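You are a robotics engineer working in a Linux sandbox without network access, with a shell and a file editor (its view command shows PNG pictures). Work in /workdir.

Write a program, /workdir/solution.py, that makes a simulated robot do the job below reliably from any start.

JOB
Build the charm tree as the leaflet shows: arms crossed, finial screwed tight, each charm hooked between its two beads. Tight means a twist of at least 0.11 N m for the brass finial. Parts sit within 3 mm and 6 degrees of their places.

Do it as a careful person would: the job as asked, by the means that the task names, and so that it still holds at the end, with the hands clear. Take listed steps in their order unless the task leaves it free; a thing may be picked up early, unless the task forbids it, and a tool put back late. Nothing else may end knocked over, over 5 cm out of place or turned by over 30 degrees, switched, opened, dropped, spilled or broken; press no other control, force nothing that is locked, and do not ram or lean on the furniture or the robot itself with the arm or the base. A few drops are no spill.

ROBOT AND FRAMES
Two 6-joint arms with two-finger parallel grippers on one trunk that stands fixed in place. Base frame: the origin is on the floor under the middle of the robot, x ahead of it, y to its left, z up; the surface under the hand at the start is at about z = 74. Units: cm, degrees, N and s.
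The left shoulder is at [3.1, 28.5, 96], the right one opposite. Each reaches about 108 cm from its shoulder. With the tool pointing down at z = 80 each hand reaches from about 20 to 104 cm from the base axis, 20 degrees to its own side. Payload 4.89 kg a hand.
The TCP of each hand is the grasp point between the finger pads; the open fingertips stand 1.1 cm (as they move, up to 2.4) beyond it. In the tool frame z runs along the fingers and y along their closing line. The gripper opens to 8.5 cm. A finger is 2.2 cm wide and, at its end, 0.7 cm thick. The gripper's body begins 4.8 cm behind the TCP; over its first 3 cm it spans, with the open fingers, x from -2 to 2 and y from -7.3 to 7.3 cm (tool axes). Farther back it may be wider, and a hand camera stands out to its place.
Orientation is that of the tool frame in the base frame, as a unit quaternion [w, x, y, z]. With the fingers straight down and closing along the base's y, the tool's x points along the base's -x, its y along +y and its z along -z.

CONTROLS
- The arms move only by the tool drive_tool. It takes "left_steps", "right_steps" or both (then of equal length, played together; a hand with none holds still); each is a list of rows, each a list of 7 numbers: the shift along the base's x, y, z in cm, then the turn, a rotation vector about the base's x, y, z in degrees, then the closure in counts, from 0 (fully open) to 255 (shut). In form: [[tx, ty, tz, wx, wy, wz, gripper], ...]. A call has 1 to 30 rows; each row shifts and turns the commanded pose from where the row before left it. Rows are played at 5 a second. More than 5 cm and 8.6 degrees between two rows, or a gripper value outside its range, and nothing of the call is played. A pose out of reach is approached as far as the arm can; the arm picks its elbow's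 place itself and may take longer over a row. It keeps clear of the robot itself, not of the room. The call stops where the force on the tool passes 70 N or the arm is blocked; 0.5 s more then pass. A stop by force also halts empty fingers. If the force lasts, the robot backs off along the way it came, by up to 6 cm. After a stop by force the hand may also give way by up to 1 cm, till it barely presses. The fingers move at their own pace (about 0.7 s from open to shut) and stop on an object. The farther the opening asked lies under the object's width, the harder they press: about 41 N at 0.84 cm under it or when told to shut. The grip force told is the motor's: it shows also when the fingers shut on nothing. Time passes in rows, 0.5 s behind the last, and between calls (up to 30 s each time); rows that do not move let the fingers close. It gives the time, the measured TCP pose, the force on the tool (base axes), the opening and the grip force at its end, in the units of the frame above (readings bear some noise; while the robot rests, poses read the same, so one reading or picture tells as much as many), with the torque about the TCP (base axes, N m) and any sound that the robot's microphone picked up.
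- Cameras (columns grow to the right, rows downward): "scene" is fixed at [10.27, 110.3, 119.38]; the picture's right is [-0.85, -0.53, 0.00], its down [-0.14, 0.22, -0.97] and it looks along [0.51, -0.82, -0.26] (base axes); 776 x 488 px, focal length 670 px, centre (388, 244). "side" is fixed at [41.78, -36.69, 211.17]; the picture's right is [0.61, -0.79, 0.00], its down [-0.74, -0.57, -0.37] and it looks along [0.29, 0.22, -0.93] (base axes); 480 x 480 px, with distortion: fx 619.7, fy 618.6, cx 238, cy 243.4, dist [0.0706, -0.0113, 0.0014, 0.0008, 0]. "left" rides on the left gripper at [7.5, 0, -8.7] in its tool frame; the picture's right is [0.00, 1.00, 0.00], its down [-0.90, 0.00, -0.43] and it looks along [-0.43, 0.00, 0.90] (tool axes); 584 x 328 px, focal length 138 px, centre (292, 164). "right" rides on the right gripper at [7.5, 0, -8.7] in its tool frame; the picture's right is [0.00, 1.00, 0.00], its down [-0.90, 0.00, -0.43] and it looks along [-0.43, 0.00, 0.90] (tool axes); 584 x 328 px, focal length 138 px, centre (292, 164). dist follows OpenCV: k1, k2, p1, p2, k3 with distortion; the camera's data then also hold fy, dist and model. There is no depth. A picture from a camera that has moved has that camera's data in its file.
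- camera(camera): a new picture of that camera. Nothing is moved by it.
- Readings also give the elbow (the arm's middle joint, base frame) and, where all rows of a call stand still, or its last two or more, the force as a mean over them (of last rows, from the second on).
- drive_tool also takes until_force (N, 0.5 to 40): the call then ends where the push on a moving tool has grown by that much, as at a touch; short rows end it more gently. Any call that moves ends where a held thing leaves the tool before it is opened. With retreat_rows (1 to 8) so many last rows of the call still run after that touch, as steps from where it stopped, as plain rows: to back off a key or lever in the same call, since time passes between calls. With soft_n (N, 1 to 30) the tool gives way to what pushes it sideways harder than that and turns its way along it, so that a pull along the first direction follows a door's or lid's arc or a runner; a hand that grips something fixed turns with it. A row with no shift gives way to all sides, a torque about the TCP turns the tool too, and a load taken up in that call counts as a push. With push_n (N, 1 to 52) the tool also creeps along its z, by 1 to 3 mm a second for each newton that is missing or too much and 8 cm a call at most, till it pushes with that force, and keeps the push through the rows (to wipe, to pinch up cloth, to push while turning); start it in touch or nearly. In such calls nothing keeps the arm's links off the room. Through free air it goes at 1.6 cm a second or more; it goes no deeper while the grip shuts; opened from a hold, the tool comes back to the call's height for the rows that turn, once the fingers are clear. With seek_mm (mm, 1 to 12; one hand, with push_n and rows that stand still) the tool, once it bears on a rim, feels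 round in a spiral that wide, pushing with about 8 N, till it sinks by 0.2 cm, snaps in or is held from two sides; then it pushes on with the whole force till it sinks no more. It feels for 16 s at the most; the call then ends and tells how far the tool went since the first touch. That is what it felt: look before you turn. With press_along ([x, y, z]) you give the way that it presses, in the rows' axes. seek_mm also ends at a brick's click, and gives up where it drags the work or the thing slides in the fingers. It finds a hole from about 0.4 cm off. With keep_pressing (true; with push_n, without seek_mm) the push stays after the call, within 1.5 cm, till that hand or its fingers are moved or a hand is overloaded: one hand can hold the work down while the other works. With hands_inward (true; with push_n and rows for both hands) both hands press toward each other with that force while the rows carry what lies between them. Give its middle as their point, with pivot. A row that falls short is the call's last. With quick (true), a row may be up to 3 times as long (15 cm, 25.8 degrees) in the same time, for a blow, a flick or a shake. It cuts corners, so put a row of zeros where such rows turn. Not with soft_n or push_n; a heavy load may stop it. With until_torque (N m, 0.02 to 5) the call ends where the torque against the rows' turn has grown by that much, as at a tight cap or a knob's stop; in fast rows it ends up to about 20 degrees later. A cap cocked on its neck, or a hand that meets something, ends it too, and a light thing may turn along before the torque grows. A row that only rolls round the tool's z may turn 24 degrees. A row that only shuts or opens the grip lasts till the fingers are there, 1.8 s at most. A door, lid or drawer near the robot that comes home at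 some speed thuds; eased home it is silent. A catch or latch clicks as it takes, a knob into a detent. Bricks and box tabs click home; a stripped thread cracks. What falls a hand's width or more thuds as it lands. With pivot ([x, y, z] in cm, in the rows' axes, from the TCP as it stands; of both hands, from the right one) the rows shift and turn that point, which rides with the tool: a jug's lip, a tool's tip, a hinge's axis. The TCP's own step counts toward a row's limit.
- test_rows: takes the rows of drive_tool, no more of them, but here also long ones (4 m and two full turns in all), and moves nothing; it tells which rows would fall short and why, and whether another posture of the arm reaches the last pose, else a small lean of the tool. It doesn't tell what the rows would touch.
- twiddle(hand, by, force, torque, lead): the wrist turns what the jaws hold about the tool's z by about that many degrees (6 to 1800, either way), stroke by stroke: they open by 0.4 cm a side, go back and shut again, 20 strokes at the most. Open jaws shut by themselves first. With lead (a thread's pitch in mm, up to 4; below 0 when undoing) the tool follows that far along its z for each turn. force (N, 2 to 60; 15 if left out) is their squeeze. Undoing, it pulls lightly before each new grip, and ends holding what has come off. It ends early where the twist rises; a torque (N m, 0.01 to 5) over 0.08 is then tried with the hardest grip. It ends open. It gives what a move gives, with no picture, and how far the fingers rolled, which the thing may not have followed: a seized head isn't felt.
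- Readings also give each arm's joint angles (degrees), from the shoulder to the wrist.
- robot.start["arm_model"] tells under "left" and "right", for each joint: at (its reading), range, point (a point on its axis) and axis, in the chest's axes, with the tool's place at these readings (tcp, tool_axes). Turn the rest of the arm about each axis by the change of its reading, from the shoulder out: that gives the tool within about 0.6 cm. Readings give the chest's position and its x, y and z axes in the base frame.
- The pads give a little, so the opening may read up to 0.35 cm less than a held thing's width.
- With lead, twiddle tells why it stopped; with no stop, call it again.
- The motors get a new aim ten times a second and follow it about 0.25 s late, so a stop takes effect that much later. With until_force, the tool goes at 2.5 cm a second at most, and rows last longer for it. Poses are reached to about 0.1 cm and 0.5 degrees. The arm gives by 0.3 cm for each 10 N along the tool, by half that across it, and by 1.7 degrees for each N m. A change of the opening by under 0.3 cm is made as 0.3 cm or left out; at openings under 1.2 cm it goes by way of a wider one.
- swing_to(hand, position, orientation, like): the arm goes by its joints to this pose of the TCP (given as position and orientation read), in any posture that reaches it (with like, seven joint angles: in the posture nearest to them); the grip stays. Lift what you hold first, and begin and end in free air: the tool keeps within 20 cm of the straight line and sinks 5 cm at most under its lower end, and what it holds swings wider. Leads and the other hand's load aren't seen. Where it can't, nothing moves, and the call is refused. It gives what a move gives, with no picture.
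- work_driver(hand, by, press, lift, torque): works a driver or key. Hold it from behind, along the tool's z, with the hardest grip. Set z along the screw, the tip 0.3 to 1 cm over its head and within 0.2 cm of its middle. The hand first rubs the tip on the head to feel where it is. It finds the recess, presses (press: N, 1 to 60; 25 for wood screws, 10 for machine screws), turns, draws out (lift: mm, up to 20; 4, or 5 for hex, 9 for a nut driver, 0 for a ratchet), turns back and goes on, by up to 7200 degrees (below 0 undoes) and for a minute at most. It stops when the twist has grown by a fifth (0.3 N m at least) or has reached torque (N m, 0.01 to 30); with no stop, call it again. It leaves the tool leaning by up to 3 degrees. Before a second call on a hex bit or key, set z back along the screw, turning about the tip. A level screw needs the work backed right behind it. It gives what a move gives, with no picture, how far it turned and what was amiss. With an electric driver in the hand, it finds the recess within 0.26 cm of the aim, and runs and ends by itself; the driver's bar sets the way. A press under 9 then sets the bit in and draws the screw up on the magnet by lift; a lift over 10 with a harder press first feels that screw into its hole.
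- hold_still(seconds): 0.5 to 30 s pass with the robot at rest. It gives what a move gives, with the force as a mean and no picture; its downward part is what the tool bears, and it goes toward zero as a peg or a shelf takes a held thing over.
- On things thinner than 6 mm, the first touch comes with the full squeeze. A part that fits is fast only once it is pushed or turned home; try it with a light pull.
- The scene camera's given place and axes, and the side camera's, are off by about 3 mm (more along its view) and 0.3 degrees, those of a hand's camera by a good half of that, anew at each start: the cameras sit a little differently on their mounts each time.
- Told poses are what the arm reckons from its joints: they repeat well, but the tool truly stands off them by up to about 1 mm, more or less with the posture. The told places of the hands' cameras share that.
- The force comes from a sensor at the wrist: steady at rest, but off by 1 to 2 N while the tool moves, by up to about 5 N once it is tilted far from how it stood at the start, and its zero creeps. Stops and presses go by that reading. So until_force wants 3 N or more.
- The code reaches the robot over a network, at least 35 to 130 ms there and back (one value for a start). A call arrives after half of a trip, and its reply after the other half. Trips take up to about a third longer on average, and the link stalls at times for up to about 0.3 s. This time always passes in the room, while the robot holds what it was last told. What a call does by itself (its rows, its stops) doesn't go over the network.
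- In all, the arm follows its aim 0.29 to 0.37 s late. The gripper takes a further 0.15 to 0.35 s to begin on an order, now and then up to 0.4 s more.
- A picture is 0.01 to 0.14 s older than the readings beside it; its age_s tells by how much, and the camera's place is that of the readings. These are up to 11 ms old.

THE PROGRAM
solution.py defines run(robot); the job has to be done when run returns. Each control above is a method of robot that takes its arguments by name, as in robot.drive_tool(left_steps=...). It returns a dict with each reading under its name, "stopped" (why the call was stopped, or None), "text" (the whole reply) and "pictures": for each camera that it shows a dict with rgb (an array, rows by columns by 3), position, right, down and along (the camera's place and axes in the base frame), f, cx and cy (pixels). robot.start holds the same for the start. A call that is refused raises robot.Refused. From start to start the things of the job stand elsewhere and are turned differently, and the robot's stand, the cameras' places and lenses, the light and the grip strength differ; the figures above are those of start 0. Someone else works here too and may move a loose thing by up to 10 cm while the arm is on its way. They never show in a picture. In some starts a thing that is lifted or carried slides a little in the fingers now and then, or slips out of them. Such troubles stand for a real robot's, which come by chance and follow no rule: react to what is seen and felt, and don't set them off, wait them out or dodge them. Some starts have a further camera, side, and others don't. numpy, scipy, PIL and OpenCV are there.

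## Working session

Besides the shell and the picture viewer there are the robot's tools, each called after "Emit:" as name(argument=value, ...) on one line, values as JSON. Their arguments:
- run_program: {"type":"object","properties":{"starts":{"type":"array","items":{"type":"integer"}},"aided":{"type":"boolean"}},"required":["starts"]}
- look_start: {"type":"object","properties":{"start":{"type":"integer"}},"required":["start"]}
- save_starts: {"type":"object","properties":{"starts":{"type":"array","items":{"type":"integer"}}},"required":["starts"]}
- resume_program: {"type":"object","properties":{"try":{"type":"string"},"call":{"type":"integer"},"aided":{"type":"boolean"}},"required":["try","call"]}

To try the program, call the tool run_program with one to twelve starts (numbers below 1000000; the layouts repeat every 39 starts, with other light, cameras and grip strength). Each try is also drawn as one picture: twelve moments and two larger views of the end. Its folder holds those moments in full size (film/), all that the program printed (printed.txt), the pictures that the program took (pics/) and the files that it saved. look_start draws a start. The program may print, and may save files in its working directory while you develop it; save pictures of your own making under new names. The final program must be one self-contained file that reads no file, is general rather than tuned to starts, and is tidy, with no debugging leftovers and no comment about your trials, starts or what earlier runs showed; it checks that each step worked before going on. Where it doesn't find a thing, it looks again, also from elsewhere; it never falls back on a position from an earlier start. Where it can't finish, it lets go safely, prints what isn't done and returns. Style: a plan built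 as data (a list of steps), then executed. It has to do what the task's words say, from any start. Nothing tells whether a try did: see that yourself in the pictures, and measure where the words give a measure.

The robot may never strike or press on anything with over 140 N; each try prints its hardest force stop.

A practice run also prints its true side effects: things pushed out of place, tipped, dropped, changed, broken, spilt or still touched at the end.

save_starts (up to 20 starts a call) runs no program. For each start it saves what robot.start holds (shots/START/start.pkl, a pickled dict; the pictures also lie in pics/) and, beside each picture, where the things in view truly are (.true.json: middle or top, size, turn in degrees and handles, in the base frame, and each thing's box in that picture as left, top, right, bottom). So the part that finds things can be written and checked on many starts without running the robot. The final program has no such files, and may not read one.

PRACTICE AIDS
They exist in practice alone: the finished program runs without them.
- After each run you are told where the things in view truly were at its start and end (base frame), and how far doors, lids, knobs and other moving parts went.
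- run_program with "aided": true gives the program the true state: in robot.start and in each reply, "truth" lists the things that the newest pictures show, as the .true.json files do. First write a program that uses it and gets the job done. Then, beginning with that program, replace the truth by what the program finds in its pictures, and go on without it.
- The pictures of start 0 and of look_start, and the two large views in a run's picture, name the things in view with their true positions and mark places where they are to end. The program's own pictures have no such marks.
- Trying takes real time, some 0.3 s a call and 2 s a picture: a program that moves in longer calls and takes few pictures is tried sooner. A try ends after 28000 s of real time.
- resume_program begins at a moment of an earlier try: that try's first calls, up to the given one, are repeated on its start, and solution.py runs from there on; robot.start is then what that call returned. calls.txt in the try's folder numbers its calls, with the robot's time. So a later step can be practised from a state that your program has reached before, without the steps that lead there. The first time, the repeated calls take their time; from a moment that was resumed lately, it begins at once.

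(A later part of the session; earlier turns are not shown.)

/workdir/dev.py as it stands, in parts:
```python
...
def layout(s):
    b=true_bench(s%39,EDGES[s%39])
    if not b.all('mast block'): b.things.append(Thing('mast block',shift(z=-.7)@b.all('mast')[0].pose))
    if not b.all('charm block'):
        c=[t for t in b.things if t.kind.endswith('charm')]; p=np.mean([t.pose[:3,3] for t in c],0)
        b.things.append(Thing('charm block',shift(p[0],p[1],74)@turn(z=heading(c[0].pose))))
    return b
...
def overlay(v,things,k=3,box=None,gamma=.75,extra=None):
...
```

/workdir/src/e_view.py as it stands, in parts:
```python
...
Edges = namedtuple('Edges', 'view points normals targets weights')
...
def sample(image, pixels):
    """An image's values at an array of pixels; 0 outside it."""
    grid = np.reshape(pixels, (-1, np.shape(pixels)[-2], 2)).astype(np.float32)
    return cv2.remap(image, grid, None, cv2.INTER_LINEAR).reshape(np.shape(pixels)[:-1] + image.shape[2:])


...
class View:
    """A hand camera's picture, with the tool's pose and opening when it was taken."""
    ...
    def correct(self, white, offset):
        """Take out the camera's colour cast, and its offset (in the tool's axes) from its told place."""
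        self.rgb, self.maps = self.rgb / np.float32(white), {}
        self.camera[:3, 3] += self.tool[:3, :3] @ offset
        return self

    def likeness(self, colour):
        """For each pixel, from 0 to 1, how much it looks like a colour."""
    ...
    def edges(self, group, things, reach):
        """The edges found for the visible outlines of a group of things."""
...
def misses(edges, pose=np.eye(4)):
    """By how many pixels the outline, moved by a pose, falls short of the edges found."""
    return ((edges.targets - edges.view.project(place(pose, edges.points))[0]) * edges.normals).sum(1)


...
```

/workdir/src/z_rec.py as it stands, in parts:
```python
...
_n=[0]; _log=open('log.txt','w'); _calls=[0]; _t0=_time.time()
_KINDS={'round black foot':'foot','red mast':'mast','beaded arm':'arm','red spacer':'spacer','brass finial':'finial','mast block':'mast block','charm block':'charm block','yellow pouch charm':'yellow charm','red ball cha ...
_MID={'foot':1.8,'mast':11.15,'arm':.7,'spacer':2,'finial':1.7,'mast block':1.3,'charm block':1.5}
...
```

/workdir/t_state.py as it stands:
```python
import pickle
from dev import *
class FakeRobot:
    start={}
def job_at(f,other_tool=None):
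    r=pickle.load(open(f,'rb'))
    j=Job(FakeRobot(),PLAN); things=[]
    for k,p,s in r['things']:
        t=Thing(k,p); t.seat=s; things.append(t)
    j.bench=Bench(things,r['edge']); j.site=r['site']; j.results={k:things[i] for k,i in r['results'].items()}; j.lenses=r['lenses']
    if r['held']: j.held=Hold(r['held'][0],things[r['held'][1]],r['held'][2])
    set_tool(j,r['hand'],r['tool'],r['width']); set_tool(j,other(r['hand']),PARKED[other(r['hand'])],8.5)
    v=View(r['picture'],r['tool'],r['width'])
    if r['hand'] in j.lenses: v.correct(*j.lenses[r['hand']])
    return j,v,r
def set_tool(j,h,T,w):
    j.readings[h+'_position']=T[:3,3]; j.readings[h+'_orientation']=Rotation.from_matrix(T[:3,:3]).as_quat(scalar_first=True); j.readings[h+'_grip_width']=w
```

```bash
cd /workdir; sed -n '7,48p' runs/012_start1/log.txt | cut -c1-220; for s in 4 9 24; do tail -1 runs/012_start$s/log.txt; done
```

```text
  22.3 c014 survey 16 things; tree 0 [] []
  22.3 c014 == STEP foot real 22
  56.5 c018 look v007 right take-new (88.5 -7.9 84.3) tilt 0
  56.5 c018   locate 1 moved (-0.13 0.21 0.00) foot err (0.04 0.06 0.00) yaw 1.3 lean 0.0/0 match 0.74
  63.4 c022 look v008 right take-new (88.4 -7.8 78.4) tilt 0
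  63.4 c022   seen (-0.01 0.00 0.07 -0.02 0.74 0.00) foot err (0.04 0.06 0.00) yaw 1.3 lean 0.0/0
  65.6 c023   took foot right 3.99 F (0.3 -0.4 -13.0)
  67.6 c025 look v009 right set_down-stand_foot (72.8 -8.0 79.9) tilt 0
  67.6 c025   seen (0.01 0.02 -0.01 -0.06 -0.09 0.00) foot err (0.02 0.06 -0.05) yaw 0.1 lean 0.1/0
  67.6 c025   gauge (0.00 0.00 0.00 0.00 0.00 0.00) px 0.2 before foot err (0.02 0.06 -0.05) yaw 0.1 lean 0.1/0 after foot err (0.02 0.06 -0.05) yaw 0.1 lean 0.1/0
  71.7 c027   stop: stopped in row 11 (right hand): FORCE | [] ('(0.7 0.1 -11.9)', '(72.91 -8.03 74.01)', 3.99)
  71.7 c027   fitted True (-0.04 -0.03 0.01) F (0.7 0.1 -11.9)
  77.0 c030 look v010 right set_down-stand_foot (72.8 -8.1 84.4) tilt 0
  77.0 c030   locate 1 moved (0.03 0.01 0.00) foot err (0.04 -0.02 0.00) yaw 0.0 lean 0.0/0 match 0.77
  77.0 c030 == STEP mast real 101
  89.0 c034 look v011 left take-new (102.0 12.0 89.8) tilt 60
  89.0 c034   locate 1 moved (1.19 -0.13 0.00) mast err (1.32 -0.19 0.05) yaw -0.2 lean 0.0/0 match 0.80
  96.2 c038 look v012 left take-new (108.4 11.2 86.8) tilt 60
  96.2 c038   seen (0.12 -0.04 -0.74 0.19 1.94 -0.23) mast err (1.32 -0.19 -0.05) yaw -0.2 lean 0.0/0
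  98.4 c039   took mast left 1.95 F (-2.7 -1.2 0.0)
 102.8 c041 look v013 left build_in-put_on (72.7 -7.8 91.0) tilt 60
 102.8 c041   seen (0.40 -0.01 -0.71 0.12 3.75 -0.10) mast err (0.96 -0.97 0.05) yaw 0.8 lean 0.3/0
 102.8 c041   gauge (0.45 -0.01 -0.70 0.12 3.75 -0.10) px 3.5 before mast err (0.96 -0.97 0.05) yaw 0.8 lean 0.3/0 after mast err (0.90 -0.88 -0.01) yaw 0.7 lean 4.0/0
 102.8 c041   locate 1 moved (-0.04 -0.06 0.00) foot err (-0.00 -0.08 0.00) yaw -0.0 lean 0.0/0 match 0.64
 107.9 c044   stop: stopped in row 9 (left hand): FORCE | [] ('(-1.2 -1.5 2.1)', '(72.98 -8.13 77.64)', 1.95)
 112.7 c047   stop: stopped in row 8 (left hand): FORCE | [] ('(-1.1 -1.3 2.1)', '(73.13 -8.10 77.63)', 1.95)
 117.5 c050   stop: stopped in row 8 (left hand): FORCE | [] ('(-0.5 -1.1 2.0)', '(72.73 -8.08 77.64)', 1.95)
 122.3 c053   stop: stopped in row 9 (left hand): FORCE | [] ('(-1.2 -1.6 2.1)', '(72.97 -7.91 77.64)', 1.95)
 126.8 c056   stop: stopped in row 7 (left hand): FORCE | [] ('(-1.2 -1.9 2.4)', '(72.84 -8.33 77.64)', 1.95)
 131.4 c059   stop: stopped in row 8 (left hand): FORCE | [] ('(-0.9 -0.8 1.9)', '(72.83 -7.87 77.62)', 1.95)
 136.2 c062   stop: stopped in row 8 (left hand): FORCE | [] ('(-1.1 -1.3 1.8)', '(73.03 -8.25 77.65)', 1.95)
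 141.1 c065   stop: stopped in row 8 (left hand): FORCE | [] ('(-0.4 -1.6 1.4)', '(73.16 -7.97 77.64)', 1.95)
 146.2 c068   stop: stopped in row 8 (left hand): FORCE | [] ('(-0.8 -1.2 1.5)', '(72.63 -8.23 77.65)', 1.95)
 151.0 c071   stop: stopped in row 8 (left hand): FORCE | [] ('(-0.8 -1.3 2.0)', '(73.01 -7.69 77.64)', 1.95)
 155.9 c074   stop: stopped in row 8 (left hand): FORCE | [] ('(-1.0 -1.3 1.4)', '(72.87 -8.44 77.64)', 1.95)
 160.7 c077   stop: stopped in row 8 (left hand): FORCE | [] ('(-0.7 -1.5 1.9)', '(72.60 -7.96 77.65)', 1.95)
 165.8 c080   stop: stopped in row 9 (left hand): FORCE | [] ('(-1.6 -1.3 1.5)', '(73.21 -8.38 77.44)', 1.95)
 168.5 c082   fitted False (0.03 0.07 3.22) F (-1.1 -0.6 0.5)
 169.6 c084 look v014 left build_in-put_on (72.6 -7.9 91.1) tilt 64
 169.6 c084   seen (0.16 0.02 0.77 -0.01 -2.71 0.07) mast err (0.83 -0.78 0.06) yaw 0.1 lean 0.1/4
 169.6 c084   gauge (0.13 0.02 0.76 -0.01 -2.71 0.07) px 4.4 before mast err (0.83 -0.78 0.06) yaw 0.1 lean 0.1/4 after mast err (0.91 -0.84 -0.40) yaw 0.1 lean 2.7/4
 169.6 c084   locate 1 moved (0.02 -0.05 0.00) foot err (0.01 -0.13 0.00) yaw -0.0 lean 0.1/0 match 0.71
real 1041
real 1231
real 1175
```

```bash
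cd /workdir && for s in 4 9 24; do echo "#### $s"; grep -E "gauge|FAILED|survey [0-9]|fitted False" runs/012_start$s/log.txt | sed -E 's/before (.*) err/\1 B/; s/after .* err/A/' | cut -c1-190; done
```

```text
#### 4
  21.9 c014 survey 16 things; tree 0 [] []
  69.3 c024   gauge (0.00 0.00 0.00 0.00 0.00 0.00) px 0.3 foot err (0.02 -0.04 0.02) yaw -0.0 lean 0.3/1 after foot B (0.02 -0.04 0.02) yaw -0.0 lean 0.3/1
  97.8 c039   gauge (0.09 0.06 -0.03 0.06 0.73 0.11) px 1.1 mast err (0.09 -0.13 0.06) yaw 0.2 lean 0.3/0 after mast B (0.17 -0.14 0.01) yaw 0.1 lean 0.7/0
 143.3 c064   gauge (0.00 0.00 0.00 0.00 0.00 0.00) px 0.6 arm err (-0.07 0.10 -0.04) yaw 0.3 lean 0.3/1 after arm B (-0.07 0.10 -0.04) yaw 0.3 lean 0.3/1
 185.2 c081   gauge (0.00 0.00 0.00 0.00 0.00 0.00) px 0.5 spacer err (-0.12 -0.18 -0.06) yaw 0.0 lean 0.3/1 after spacer B (-0.12 -0.18 -0.06) yaw 0.0 lean 0.3/1
 231.2 c103   gauge (0.00 0.00 0.00 0.00 0.00 0.00) px 0.4 arm err (-0.09 -0.10 0.03) yaw 0.2 lean 0.6/1 after arm B (-0.09 -0.10 0.03) yaw 0.2 lean 0.6/1
 267.5 c119   gauge (0.00 0.00 0.00 0.00 0.00 0.00) px 0.2 finial err (-0.04 -0.06 0.01) yaw 0.0 lean 0.3/0 after finial B (-0.04 -0.06 0.01) yaw 0.0 lean 0.3/0
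 512.5 c148   gauge (0.00 0.00 0.00 0.00 0.00 0.00) px 0.4 yellow charm err (0.05 -0.02 0.01) yaw -0.1 lean 0.3/1 after yellow charm B (0.05 -0.02 0.01) yaw -0.1 lean 0.3/1
 548.4 c165   gauge (0.00 0.00 0.00 0.00 0.00 0.00) px 0.7 yellow charm err (0.01 0.00 -0.05) yaw 0.1 lean 0.1/0 after yellow charm B (0.01 0.00 -0.05) yaw 0.1 lean 0.1/0
 584.6 c182   gauge (0.00 0.00 0.00 0.00 0.00 0.00) px 0.3 red charm err (0.08 0.02 -0.03) yaw 0.3 lean 0.5/1 after red charm B (0.08 0.02 -0.03) yaw 0.3 lean 0.5/1
 621.6 c199   gauge (-0.12 -0.01 0.12 0.06 -1.18 -0.01) px 1.4 red charm err (0.01 0.08 0.03) yaw 0.5 lean 0.6/1 after red charm B (-0.14 0.25 -0.07) yaw 0.5 lean 0.6/1
 659.7 c216   gauge (0.00 0.00 0.00 0.00 0.00 0.00) px 0.4 green charm err (0.00 -0.08 0.01) yaw -0.2 lean 0.2/1 after green charm B (0.00 -0.08 0.01) yaw -0.2 lean 0.2/1
 701.1 c234   gauge (0.00 0.00 0.00 0.00 0.00 0.00) px 0.7 green charm err (0.07 0.07 -0.06) yaw 0.2 lean 0.2/0 after green charm B (0.07 0.07 -0.06) yaw 0.2 lean 0.2/0
 738.6 c251   gauge (0.00 0.00 0.00 0.00 0.00 0.00) px 0.1 blue charm err (0.03 -0.06 -0.03) yaw 0.4 lean 0.2/1 after blue charm B (0.03 -0.06 -0.03) yaw 0.4 lean 0.2/1
 776.9 c268   gauge (0.00 0.00 0.00 0.00 0.00 0.00) px 0.4 blue charm err (0.04 0.02 -0.07) yaw -0.5 lean 0.7/1 after blue charm B (0.04 0.02 -0.07) yaw -0.5 lean 0.7/1
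#### 9
  21.7 c014 survey 16 things; tree 0 [] []
  68.2 c024   gauge (0.15 0.00 -0.29 -0.00 2.48 0.01) px 1.3 spacer err (-0.03 0.01 0.02) yaw 0.0 lean 0.1/1 after spacer B (-0.10 0.01 0.31) yaw 0.0 lean 2.4/1
  97.2 c041 !! FAILED foot the foot is not where it was
 126.0 c057 survey 16 things; tree 0 [] []
 167.7 c067   gauge (0.00 0.00 0.00 0.00 0.00 0.00) px 0.7 foot err (-0.04 -0.01 0.04) yaw 0.1 lean 0.5/1 after foot B (-0.04 -0.01 0.04) yaw 0.1 lean 0.5/1
 195.7 c082   gauge (0.00 0.00 0.00 0.00 0.00 0.00) px 0.8 mast err (0.01 -0.16 0.02) yaw 0.0 lean 0.2/0 after mast B (0.01 -0.16 0.02) yaw 0.0 lean 0.2/0
 225.8 c098   gauge (0.00 0.00 0.00 0.00 0.00 0.00) px 0.3 arm err (-0.04 0.18 0.05) yaw -0.1 lean 0.0/0 after arm B (-0.04 0.18 0.05) yaw -0.1 lean 0.0/0
 265.1 c115   gauge (0.00 0.00 0.00 0.00 0.00 0.00) px 0.2 spacer err (-0.05 0.00 -0.04) yaw 0.0 lean 0.3/0 after spacer B (-0.05 0.00 -0.04) yaw 0.0 lean 0.3/0
 303.7 c132   gauge (-0.20 0.00 -0.00 0.00 1.19 0.02) px 1.9 arm err (-0.13 -0.04 0.04) yaw -0.1 lean 0.3/0 after arm B (0.08 -0.04 0.04) yaw -0.1 lean 1.3/0
 340.4 c148   gauge (0.04 0.01 0.17 0.01 0.04 -0.01) px 1.6 finial err (-0.02 -0.05 -0.01) yaw 0.0 lean 0.3/0 after finial B (-0.03 -0.07 -0.18) yaw 0.0 lean 0.3/0
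 608.2 c188   gauge (0.10 0.01 -0.04 -0.03 0.56 0.00) px 1.0 yellow charm err (0.03 -0.06 -0.07) yaw 0.1 lean 0.3/1 after yellow charm B (0.04 0.09 -0.05) yaw 0.1 lean 0.8/1
 658.5 c207   gauge (0.00 0.00 0.00 0.00 0.00 0.00) px 0.6 yellow charm err (0.06 -0.04 -0.01) yaw -0.0 lean 0.5/1 after yellow charm B (0.06 -0.04 -0.01) yaw -0.0 lean 0.5/1
 694.9 c223 !! FAILED first red charm the left hand has no clear way
 728.1 c239 survey 16 things; tree 8 [] ['red charm']
 736.1 c241   gauge (0.00 0.00 0.00 0.00 0.00 0.00) px 0.8 red charm err (0.02 0.05 -0.06) yaw -0.2 lean 0.5/1 after red charm B (0.02 0.05 -0.06) yaw -0.2 lean 0.5/1
 775.6 c259   gauge (0.00 0.00 0.00 0.00 0.00 0.00) px 0.3 red charm err (0.02 0.11 -0.04) yaw -0.1 lean 0.9/1 after red charm B (0.02 0.11 -0.04) yaw -0.1 lean 0.9/1
 818.2 c277   gauge (0.00 0.00 0.00 0.00 0.00 0.00) px 0.6 green charm err (-0.04 -0.14 0.30) yaw 0.3 lean 0.4/1 after green charm B (-0.04 -0.14 0.30) yaw 0.3 lean 0.4/1
 861.4 c296   gauge (0.00 0.00 0.00 0.00 0.00 0.00) px 0.2 green charm err (-0.07 0.00 -0.03) yaw 0.4 lean 0.5/0 after green charm B (-0.07 0.00 -0.03) yaw 0.4 lean 0.5/0
 904.3 c314   gauge (0.09 -0.01 0.23 0.12 -0.59 0.02) px 1.0 blue charm err (-0.05 -0.13 0.38) yaw -0.0 lean 0.6/2 after blue charm B (-0.01 -0.12 0.16) yaw -0.0 lean 1.2/2
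 940.6 c331   gauge (0.00 0.00 0.00 0.00 0.00 0.00) px 0.6 blue charm err (-0.08 0.01 0.36) yaw -0.3 lean 0.4/2 after blue charm B (-0.08 0.01 0.36) yaw -0.3 lean 0.4/2
#### 24
  22.7 c014 survey 16 things; tree 0 [] []
  75.2 c025   gauge (0.00 0.00 0.00 0.00 0.00 0.00) px 0.2 foot err (0.03 0.03 -0.03) yaw -0.2 lean 0.1/0 after foot B (0.03 0.03 -0.03) yaw -0.2 lean 0.1/0
 110.8 c041   gauge (0.00 0.00 0.00 0.00 0.00 0.00) px 0.8 mast err (0.18 -0.20 -0.02) yaw -0.9 lean 0.3/1 after mast B (0.18 -0.20 -0.02) yaw -0.9 lean 0.3/1
 140.9 c056 !! FAILED lower arm the arm is not rightly in the fingers
 174.2 c074 survey 16 things; tree 2 [] []
 195.8 c084   gauge (0.00 0.00 0.00 0.00 0.00 0.00) px 0.6 arm err (0.10 -0.09 0.03) yaw -0.3 lean 0.3/0 after arm B (0.10 -0.09 0.03) yaw -0.3 lean 0.3/0
 233.3 c101   gauge (-0.18 0.01 0.17 0.06 -5.64 0.02) px 1.5 spacer err (-0.07 -0.02 0.07) yaw 0.0 lean 0.2/0 after spacer B (-0.08 -0.01 -0.11) yaw 0.0 lean 5.7/0
 320.4 c153   gauge (0.00 0.00 0.00 0.00 0.00 0.00) px 0.4 arm err (0.04 0.03 -0.04) yaw -0.2 lean 0.3/0 after arm B (0.04 0.03 -0.04) yaw -0.2 lean 0.3/0
 357.4 c169   gauge (0.00 0.00 0.00 0.00 0.00 0.00) px 0.2 finial err (-0.01 -0.04 -0.02) yaw 0.0 lean 0.4/1 after finial B (-0.01 -0.04 -0.02) yaw 0.0 lean 0.4/1
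 595.1 c198   gauge (0.11 -0.00 0.07 0.06 -0.12 -0.01) px 0.9 yellow charm err (-0.05 -0.10 0.00) yaw -0.8 lean 0.4/1 after yellow charm B (-0.11 -0.05 -0.09) yaw -0.8 lean 0.5/1
 626.5 c213 !! FAILED second yellow charm the right hand has no clear way
 653.1 c228 survey 16 things; tree 7 [] []
 665.0 c231   gauge (0.00 0.00 0.00 0.00 0.00 0.00) px 0.7 yellow charm err (0.02 -0.03 0.04) yaw -0.1 lean 0.6/0 after yellow charm B (0.02 -0.03 0.04) yaw -0.1 lean 0.6/0
 699.8 c248   gauge (0.00 0.00 0.00 0.00 0.00 0.00) px 0.7 red charm err (0.04 -0.07 -0.02) yaw -0.1 lean 0.7/0 after red charm B (0.04 -0.07 -0.02) yaw -0.1 lean 0.7/0
 736.6 c265   gauge (-0.17 -0.03 0.11 0.12 -1.26 -0.01) px 1.8 red charm err (0.03 0.04 -0.03) yaw 0.1 lean 0.7/1 after red charm B (-0.14 0.26 -0.11) yaw 0.1 lean 0.9/1
 774.9 c282   gauge (0.00 0.00 0.00 0.00 0.00 0.00) px 0.3 green charm err (-0.03 -0.04 -0.05) yaw -0.5 lean 0.1/0 after green charm B (-0.03 -0.04 -0.05) yaw -0.5 lean 0.1/0
 812.5 c299   gauge (0.00 0.00 0.00 0.00 0.00 0.00) px 0.4 green charm err (0.03 -0.00 -0.02) yaw -0.1 lean 0.4/1 after green charm B (0.03 -0.00 -0.02) yaw -0.1 lean 0.4/1
 852.6 c317   gauge (0.00 0.00 0.00 0.00 0.00 0.00) px 0.6 blue charm err (-0.03 -0.09 0.00) yaw 0.0 lean 0.8/1 after blue charm B (-0.03 -0.09 0.00) yaw 0.0 lean 0.8/1
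 893.4 c335   gauge (-0.20 -0.01 0.08 0.04 2.49 -0.01) px 1.1 blue charm err (0.09 0.01 -0.13) yaw -0.0 lean 1.2/1 after blue charm B (0.12 0.02 -0.17) yaw -0.0 lean 3.6/1
```

```bash
cd /workdir && grep -B7 -A1 "FAILED" runs/012_start9/log.txt runs/012_start24/log.txt -h | cut -c1-200; grep -E "charm err" runs/012_start9/log.txt | tail -22 | grep -v gauge | cut -c1-160
cat > t_ov.py <<'EOF'
import sys
from t_state import *
ims=[]
for f in sys.argv[2:]:
    j,v,r=job_at(f); k=int(sys.argv[1])
    ims.append(overlay(v,j.bench.things,k,None if k<3 else (146,0,438,300)))
n=2 if len(ims)>1 else 1
if len(ims)%n: ims.append(ims[0]*0)
cv2.imwrite('v/a.png',np.vstack([np.hstack(ims[i:i+n]) for i in range(0,len(ims),n)])[...,::-1])
EOF
python3 t_ov.py 3 runs/012_start1/v011.pkl runs/012_start1/v012.pkl
```

```text
  86.4 c035   stop: stopped in row 10 (left hand): FORCE | [] ('(-0.4 -0.1 0.8)', '(78.86 23.69 74.10)', 2.36)
  86.4 c035   fitted True (0.11 0.19 0.10) F (-0.4 -0.1 0.8)
  91.9 c038 look v010 left set_down-stand_foot (78.6 23.7 83.2) tilt 3
  91.9 c038   locate 1 moved (0.18 -0.01 0.00) spacer err (-0.06 -0.02 0.00) yaw 0.0 lean 0.0/0 match 0.76
  97.2 c041 look v011 left take-new (91.2 13.2 84.2) tilt 20
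  97.2 c041 SETBACK in locate the foot is not where it was
  97.2 c041 SETBACK in take the foot is not where it was
  97.2 c041 !! FAILED foot the foot is not where it was
 107.3 c045 look v012 right look_around-survey (71.0 -24.0 110.0) tilt 0
--
 673.3 c214 == STEP first red charm real 927
 685.6 c218 look v052 left take-new (66.3 -4.7 91.3) tilt 30
 685.6 c218   locate 1 moved (0.05 0.06 0.00) red charm err (-0.05 0.01 -0.02) yaw -0.4 lean 0.0/0 match 0.49
 692.6 c222 look v053 left take-new (69.3 -5.0 86.0) tilt 30
 692.6 c222   seen (-0.11 -0.01 0.09 0.03 0.28 -0.01) red charm err (-0.05 0.01 -0.02) yaw -0.4 lean 0.0/0
 694.9 c223   took red charm left 1.89 F (0.0 0.0 -0.6)
 694.9 c223 SETBACK in travel_to the left hand has no clear way
 694.9 c223 !! FAILED first red charm the left hand has no clear way
 708.9 c228 look v054 right look_around-survey (71.0 -24.0 109.9) tilt 0
--
 122.9 c047   fitted True (0.22 -0.08 -0.00) F (-2.1 -1.2 0.8)
 128.2 c050 look v014 left build_in-put_on (68.2 4.1 91.8) tilt 62
 128.2 c050   locate 1 moved (0.23 -0.13 -0.01) mast err (0.21 -0.30 0.04) yaw -0.8 lean 0.0/0 match 0.76
 128.2 c050 == STEP lower arm real 173
 134.0 c053 look v015 left take-new (81.4 31.6 82.6) tilt 1
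 134.0 c053   locate 1 moved (-0.08 0.07 0.00) arm err (-0.06 -0.15 0.00) yaw 0.4 lean 0.0/0 match 0.69
 140.9 c056 SETBACK in take the arm is not rightly in the fingers
 140.9 c056 !! FAILED lower arm the arm is not rightly in the fingers
 154.2 c062 look v016 right look_around-survey (71.0 -24.0 110.0) tilt 0
--
 610.2 c205 == STEP second yellow charm real 854
 617.1 c208 look v044 right take-new (81.4 -24.6 91.9) tilt 10
 617.1 c208   locate 1 moved (-0.03 0.16 0.00) yellow charm err (-0.05 -0.04 -0.02) yaw -0.3 lean 0.0/0 match 0.47
 624.2 c212 look v045 right take-new (80.3 -24.4 86.0) tilt 10
 624.2 c212   seen (-0.10 -0.01 -0.00 0.03 0.99 -0.00) yellow charm err (-0.05 -0.04 -0.02) yaw -0.3 lean 0.0/1
 626.5 c213   took yellow charm right 1.87 F (0.3 0.3 -1.5)
 626.5 c213 SETBACK in travel_to the right hand has no clear way
 626.5 c213 !! FAILED second yellow charm the right hand has no clear way
 630.9 c216 look v046 right look_around-survey (71.0 -24.0 110.0) tilt 0
 790.3 c266   locate 1 moved (-0.18 0.06 -0.06) red charm err (-0.01 0.01 0.02) yaw 0.8 lean 0.4/2 match 0.61
 797.7 c269   locate 1 moved (0.08 0.02 0.00) green charm err (0.09 0.02 -0.02) yaw -0.4 lean 0.0/0 match 0.66
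 804.4 c273   seen (-0.04 0.00 0.06 -0.12 0.37 0.01) green charm err (0.09 0.02 -0.02) yaw -0.4 lean 0.0/0
 818.2 c277   seen (0.10 -0.02 0.11 0.18 -0.83 0.00) green charm err (-0.04 -0.14 0.30) yaw 0.3 lean 0.4/1
 833.1 c284   locate 1 moved (-0.04 0.17 0.05) green charm err (-0.11 -0.03 0.07) yaw -0.6 lean 0.6/2 match 0.50
 843.5 c288   locate 1 moved (0.17 0.10 0.00) green charm err (0.09 -0.02 -0.02) yaw -0.3 lean 0.0/0 match 0.67
 850.5 c292   seen (-0.05 -0.00 0.10 -0.04 0.66 -0.01) green charm err (0.09 -0.02 -0.02) yaw -0.3 lean 0.0/0
 861.4 c296   seen (-0.02 0.01 -0.01 -0.04 0.32 0.01) green charm err (-0.07 0.00 -0.03) yaw 0.4 lean 0.5/0
 876.1 c303   locate 1 moved (0.09 0.22 0.05) green charm err (-0.05 0.07 -0.03) yaw -0.2 lean 0.6/2 match 0.65
 885.1 c306   locate 1 moved (0.18 0.12 0.00) blue charm err (0.04 -0.02 -0.02) yaw -0.4 lean 0.0/0 match 0.49
 891.8 c310   seen (-0.15 -0.01 0.10 0.03 -0.49 -0.00) blue charm err (0.04 -0.02 -0.02) yaw -0.4 lean 0.0/0
 904.3 c314   seen (0.09 -0.01 0.22 0.12 -0.59 0.02) blue charm err (-0.05 -0.13 0.38) yaw -0.0 lean 0.6/2
 919.3 c321   locate 1 moved (-0.13 0.12 0.01) blue charm err (-0.12 -0.09 0.03) yaw 0.4 lean 0.3/3 match 0.58
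 925.6 c324   locate 1 moved (0.07 0.15 0.00) blue charm err (-0.07 -0.03 -0.02) yaw -0.3 lean 0.0/0 match 0.45
 932.5 c328   seen (-0.05 0.00 0.05 -0.03 -0.64 -0.02) blue charm err (-0.07 -0.03 -0.02) yaw -0.3 lean 0.0/0
 940.6 c331   seen (-0.12 -0.00 -0.01 -0.02 1.26 0.00) blue charm err (-0.08 0.01 0.36) yaw -0.3 lean 0.4/2
 955.2 c338   locate 1 moved (-0.29 0.02 0.00) blue charm err (-0.07 -0.03 -0.16) yaw 2.4 lean 0.5/0 match 0.48
```

View /workdir/v/a.png

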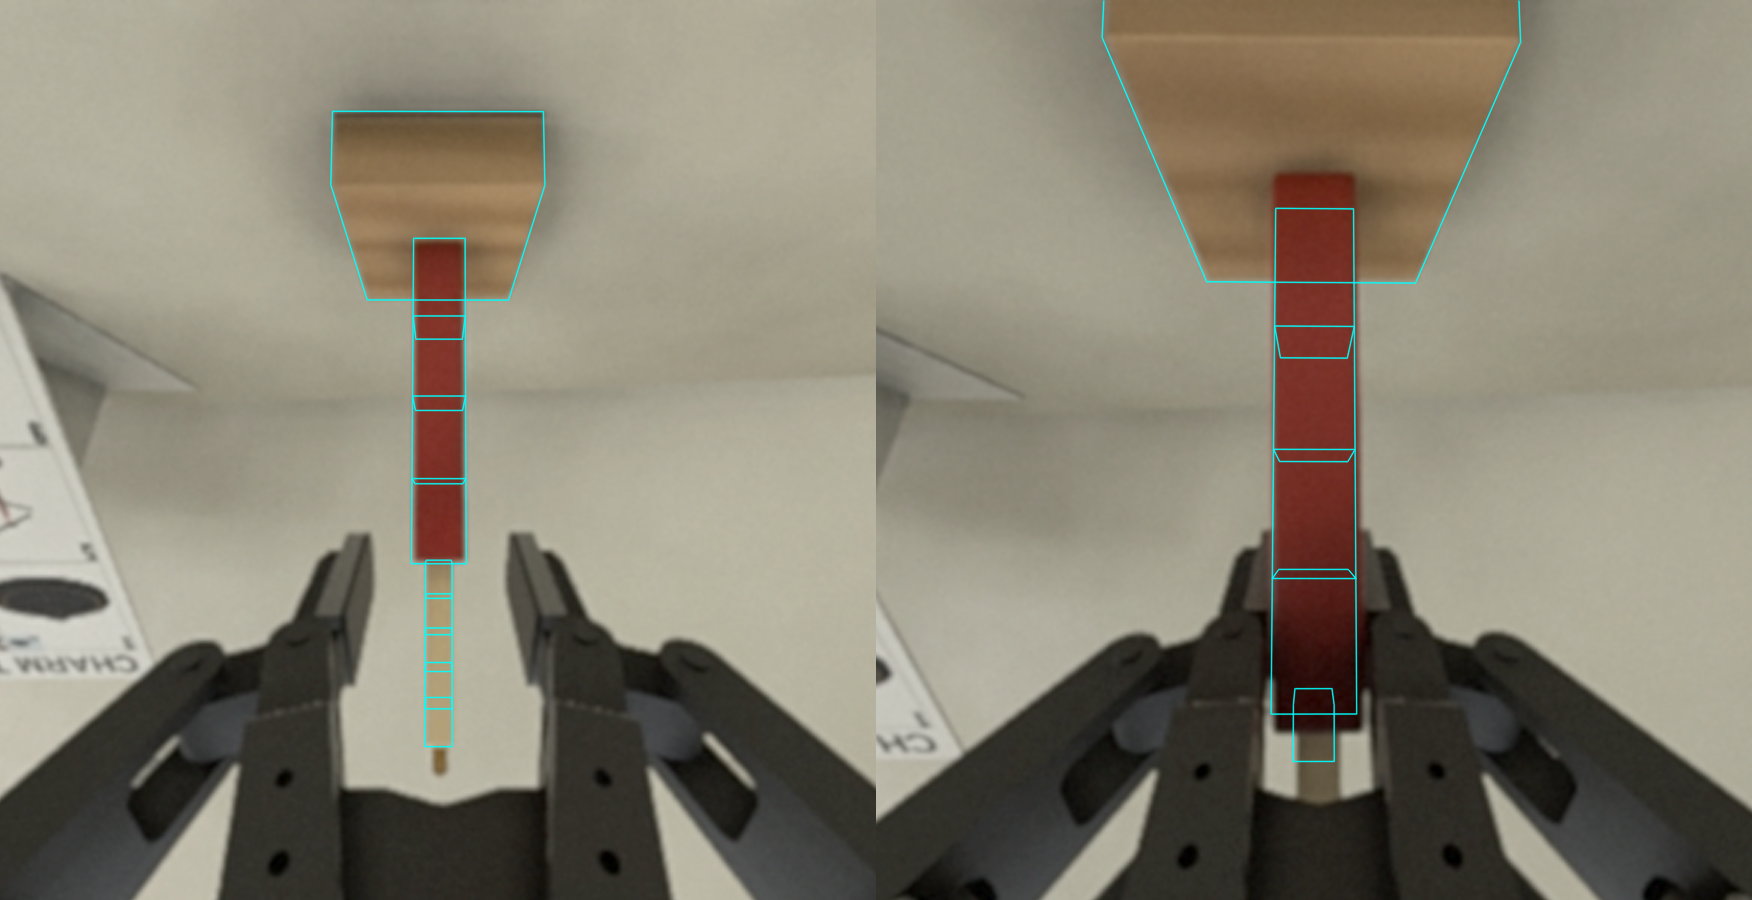

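```bash
cd /workdir && cat > t_bias.py <<'EOF'
from t_state import *
import glob,lib,sys
def variant(gamma,normed):
    def find_edges(self, colour, points, pixels, normals, reach):
        steps = np.arange(-reach - 1.5, reach + 1.6, 0.5)
        probes = pixels[:, None] + normals[:, None] * steps[:, None]
        rgb, like = sample(self.rgb, probes), sample(self.likeness(colour), probes)
        slope = norm(rgb[:, 2:] - rgb[:, :-2], axis=2) / (0.35 + rgb[:, 1:-1].max(2))
        score = slope[:, 2:-2] * np.clip(like[:, :-6] - like[:, 6:], 0, 1) * np.exp(-0.5 * (steps[3:-3] / reach) ** 2)
        around = score.argmax(1)[:, None] + np.arange(5)
        if not normed:
            g=rgb**gamma; slope=norm(g[:,2:]-g[:,:-2],axis=2)
        peak = np.take_along_axis(slope, around, 1)
        peak = np.maximum(peak - 0.6 * peak.max(1, keepdims=True), 0) + 1e-9
        found = (steps[1:-1][around] * peak).sum(1) / peak.sum(1)
        e=Edges(self, points, normals, pixels + normals * found[:, None], np.minimum(score.max(1) / 0.06, 1))
        LAST.append((colour,e)); return e
    return find_edges
LAST=[]
data=[]
for s in (1,4,9,24):
    b=layout(s)
    for f in sorted(glob.glob(f'runs/012_start{s}/v0*.pkl'))[:9]:
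        j,v,r=job_at(f)
        if not j.lenses: 
            j2,_,_=job_at(f'runs/012_start{s}/v010.pkl'); v.correct(*j2.lenses[r['hand']])
        if r['held'] or (r['time']>66): continue
        data.append((s,v,b))
for name,fe in (('now',variant(1,True)),('plain',variant(1,False)),('g1.6',variant(1.6,False)),('g2.2',variant(2.2,False))):
    View.find_edges=fe; acc={}
    for s,v,b in data:
        for t in b.things:
            if t.kind in('foot','mast','spacer','finial','arm','mast block','yellow charm','red charm'):
                LAST.clear(); v.edges([t],b.things,2)
                for c,e in LAST:
                    acc.setdefault((t.kind,c),{}).setdefault(s,[]).append(np.c_[misses(e),e.weights])
    print(name)
    for k,d in acc.items():
        print('   ',k,[round(float(np.average(np.vstack(a)[:,0].clip(-1.2,1.2),weights=np.vstack(a)[:,1]+1e-9)),2) for a in d.values()])
EOF
python3 t_bias.py
```

```text
now
    ('foot', 'dark') [-0.49, -0.47, -0.35, -0.58]
    ('foot', 'gold') [-0.4, -0.28, 0.11, -0.07]
    ('arm', 'gold') [-0.35, -0.1, -0.27, -0.43]
    ('arm', 'dark') [-0.28, -0.17, -0.25, -0.26]
    ('spacer', 'red') [-0.66, -0.45, -0.46, -0.51]
    ('yellow charm', 'yellow') [-0.26, -0.21, -0.24, -0.3]
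    ('yellow charm', 'gold') [0.04, -0.13, -0.08, -0.14]
    ('red charm', 'red') [-0.37, -0.39, -0.34, -0.33]
    ('red charm', 'gold') [-0.12, -0.25, -0.37, -0.28]
    ('finial', 'gold') [-0.19, -0.12, -0.03, -0.2]
    ('mast', 'red') [-0.67, -0.6, -0.51, -0.53]
    ('mast', 'wood') [0.08, 0.19, 0.12, 0.17]
    ('mast', 'gold') [0.13, 0.17, 0.0, -0.01]
    ('mast block', 'wood') [-0.2, -0.19, -0.04, -0.2]
plain
    ('foot', 'dark') [-0.34, -0.32, -0.19, -0.42]
    ('foot', 'gold') [-0.56, -0.4, -0.01, -0.23]
    ('arm', 'gold') [-0.35, -0.08, -0.26, -0.42]
    ('arm', 'dark') [-0.15, -0.04, -0.11, -0.14]
    ('spacer', 'red') [-0.54, -0.32, -0.36, -0.4]
    ('yellow charm', 'yellow') [-0.28, -0.24, -0.27, -0.33]
    ('yellow charm', 'gold') [0.05, -0.11, -0.07, -0.15]
    ('red charm', 'red') [-0.32, -0.37, -0.33, -0.3]
    ('red charm', 'gold') [-0.09, -0.22, -0.34, -0.25]
    ('finial', 'gold') [-0.15, -0.08, -0.0, -0.16]
    ('mast', 'red') [-0.59, -0.53, -0.45, -0.45]
    ('mast', 'wood') [0.03, 0.17, 0.09, 0.15]
    ('mast', 'gold') [0.12, 0.15, -0.0, -0.04]
    ('mast block', 'wood') [-0.15, -0.14, -0.0, -0.14]
g1.6
    ('foot', 'dark') [-0.23, -0.21, -0.07, -0.29]
    ('foot', 'gold') [-0.63, -0.47, -0.07, -0.32]
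    ('arm', 'gold') [-0.33, -0.04, -0.22, -0.37]
    ('arm', 'dark') [-0.04, 0.06, -0.01, -0.04]
    ('spacer', 'red') [-0.37, -0.15, -0.21, -0.24]
    ('yellow charm', 'yellow') [-0.27, -0.24, -0.25, -0.31]
    ('yellow charm', 'gold') [0.09, -0.07, -0.04, -0.14]
    ('red charm', 'red') [-0.23, -0.3, -0.26, -0.21]
    ('red charm', 'gold') [-0.06, -0.19, -0.29, -0.19]
    ('finial', 'gold') [-0.02, 0.02, 0.08, -0.02]
    ('mast', 'red') [-0.4, -0.42, -0.35, -0.3]
    ('mast', 'wood') [-0.0, 0.17, 0.08, 0.13]
    ('mast', 'gold') [0.12, 0.17, 0.03, -0.03]
    ('mast block', 'wood') [-0.05, -0.06, 0.05, -0.05]
g2.2
    ('foot', 'dark') [-0.14, -0.12, 0.02, -0.18]
    ('foot', 'gold') [-0.67, -0.52, -0.12, -0.4]
    ('arm', 'gold') [-0.31, -0.01, -0.19, -0.34]
    ('arm', 'dark') [0.06, 0.14, 0.08, 0.04]
    ('spacer', 'red') [-0.23, -0.02, -0.1, -0.11]
    ('yellow charm', 'yellow') [-0.28, -0.25, -0.25, -0.32]
    ('yellow charm', 'gold') [0.11, -0.05, -0.02, -0.14]
    ('red charm', 'red') [-0.16, -0.26, -0.22, -0.15]
    ('red charm', 'gold') [-0.03, -0.16, -0.25, -0.15]
    ('finial', 'gold') [0.08, 0.09, 0.13, 0.08]
    ('mast', 'red') [-0.28, -0.34, -0.27, -0.2]
    ('mast', 'wood') [-0.03, 0.17, 0.06, 0.11]
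    ('mast', 'gold') [0.11, 0.18, 0.05, -0.03]
    ('mast block', 'wood') [0.03, 0.01, 0.1, 0.02]
```

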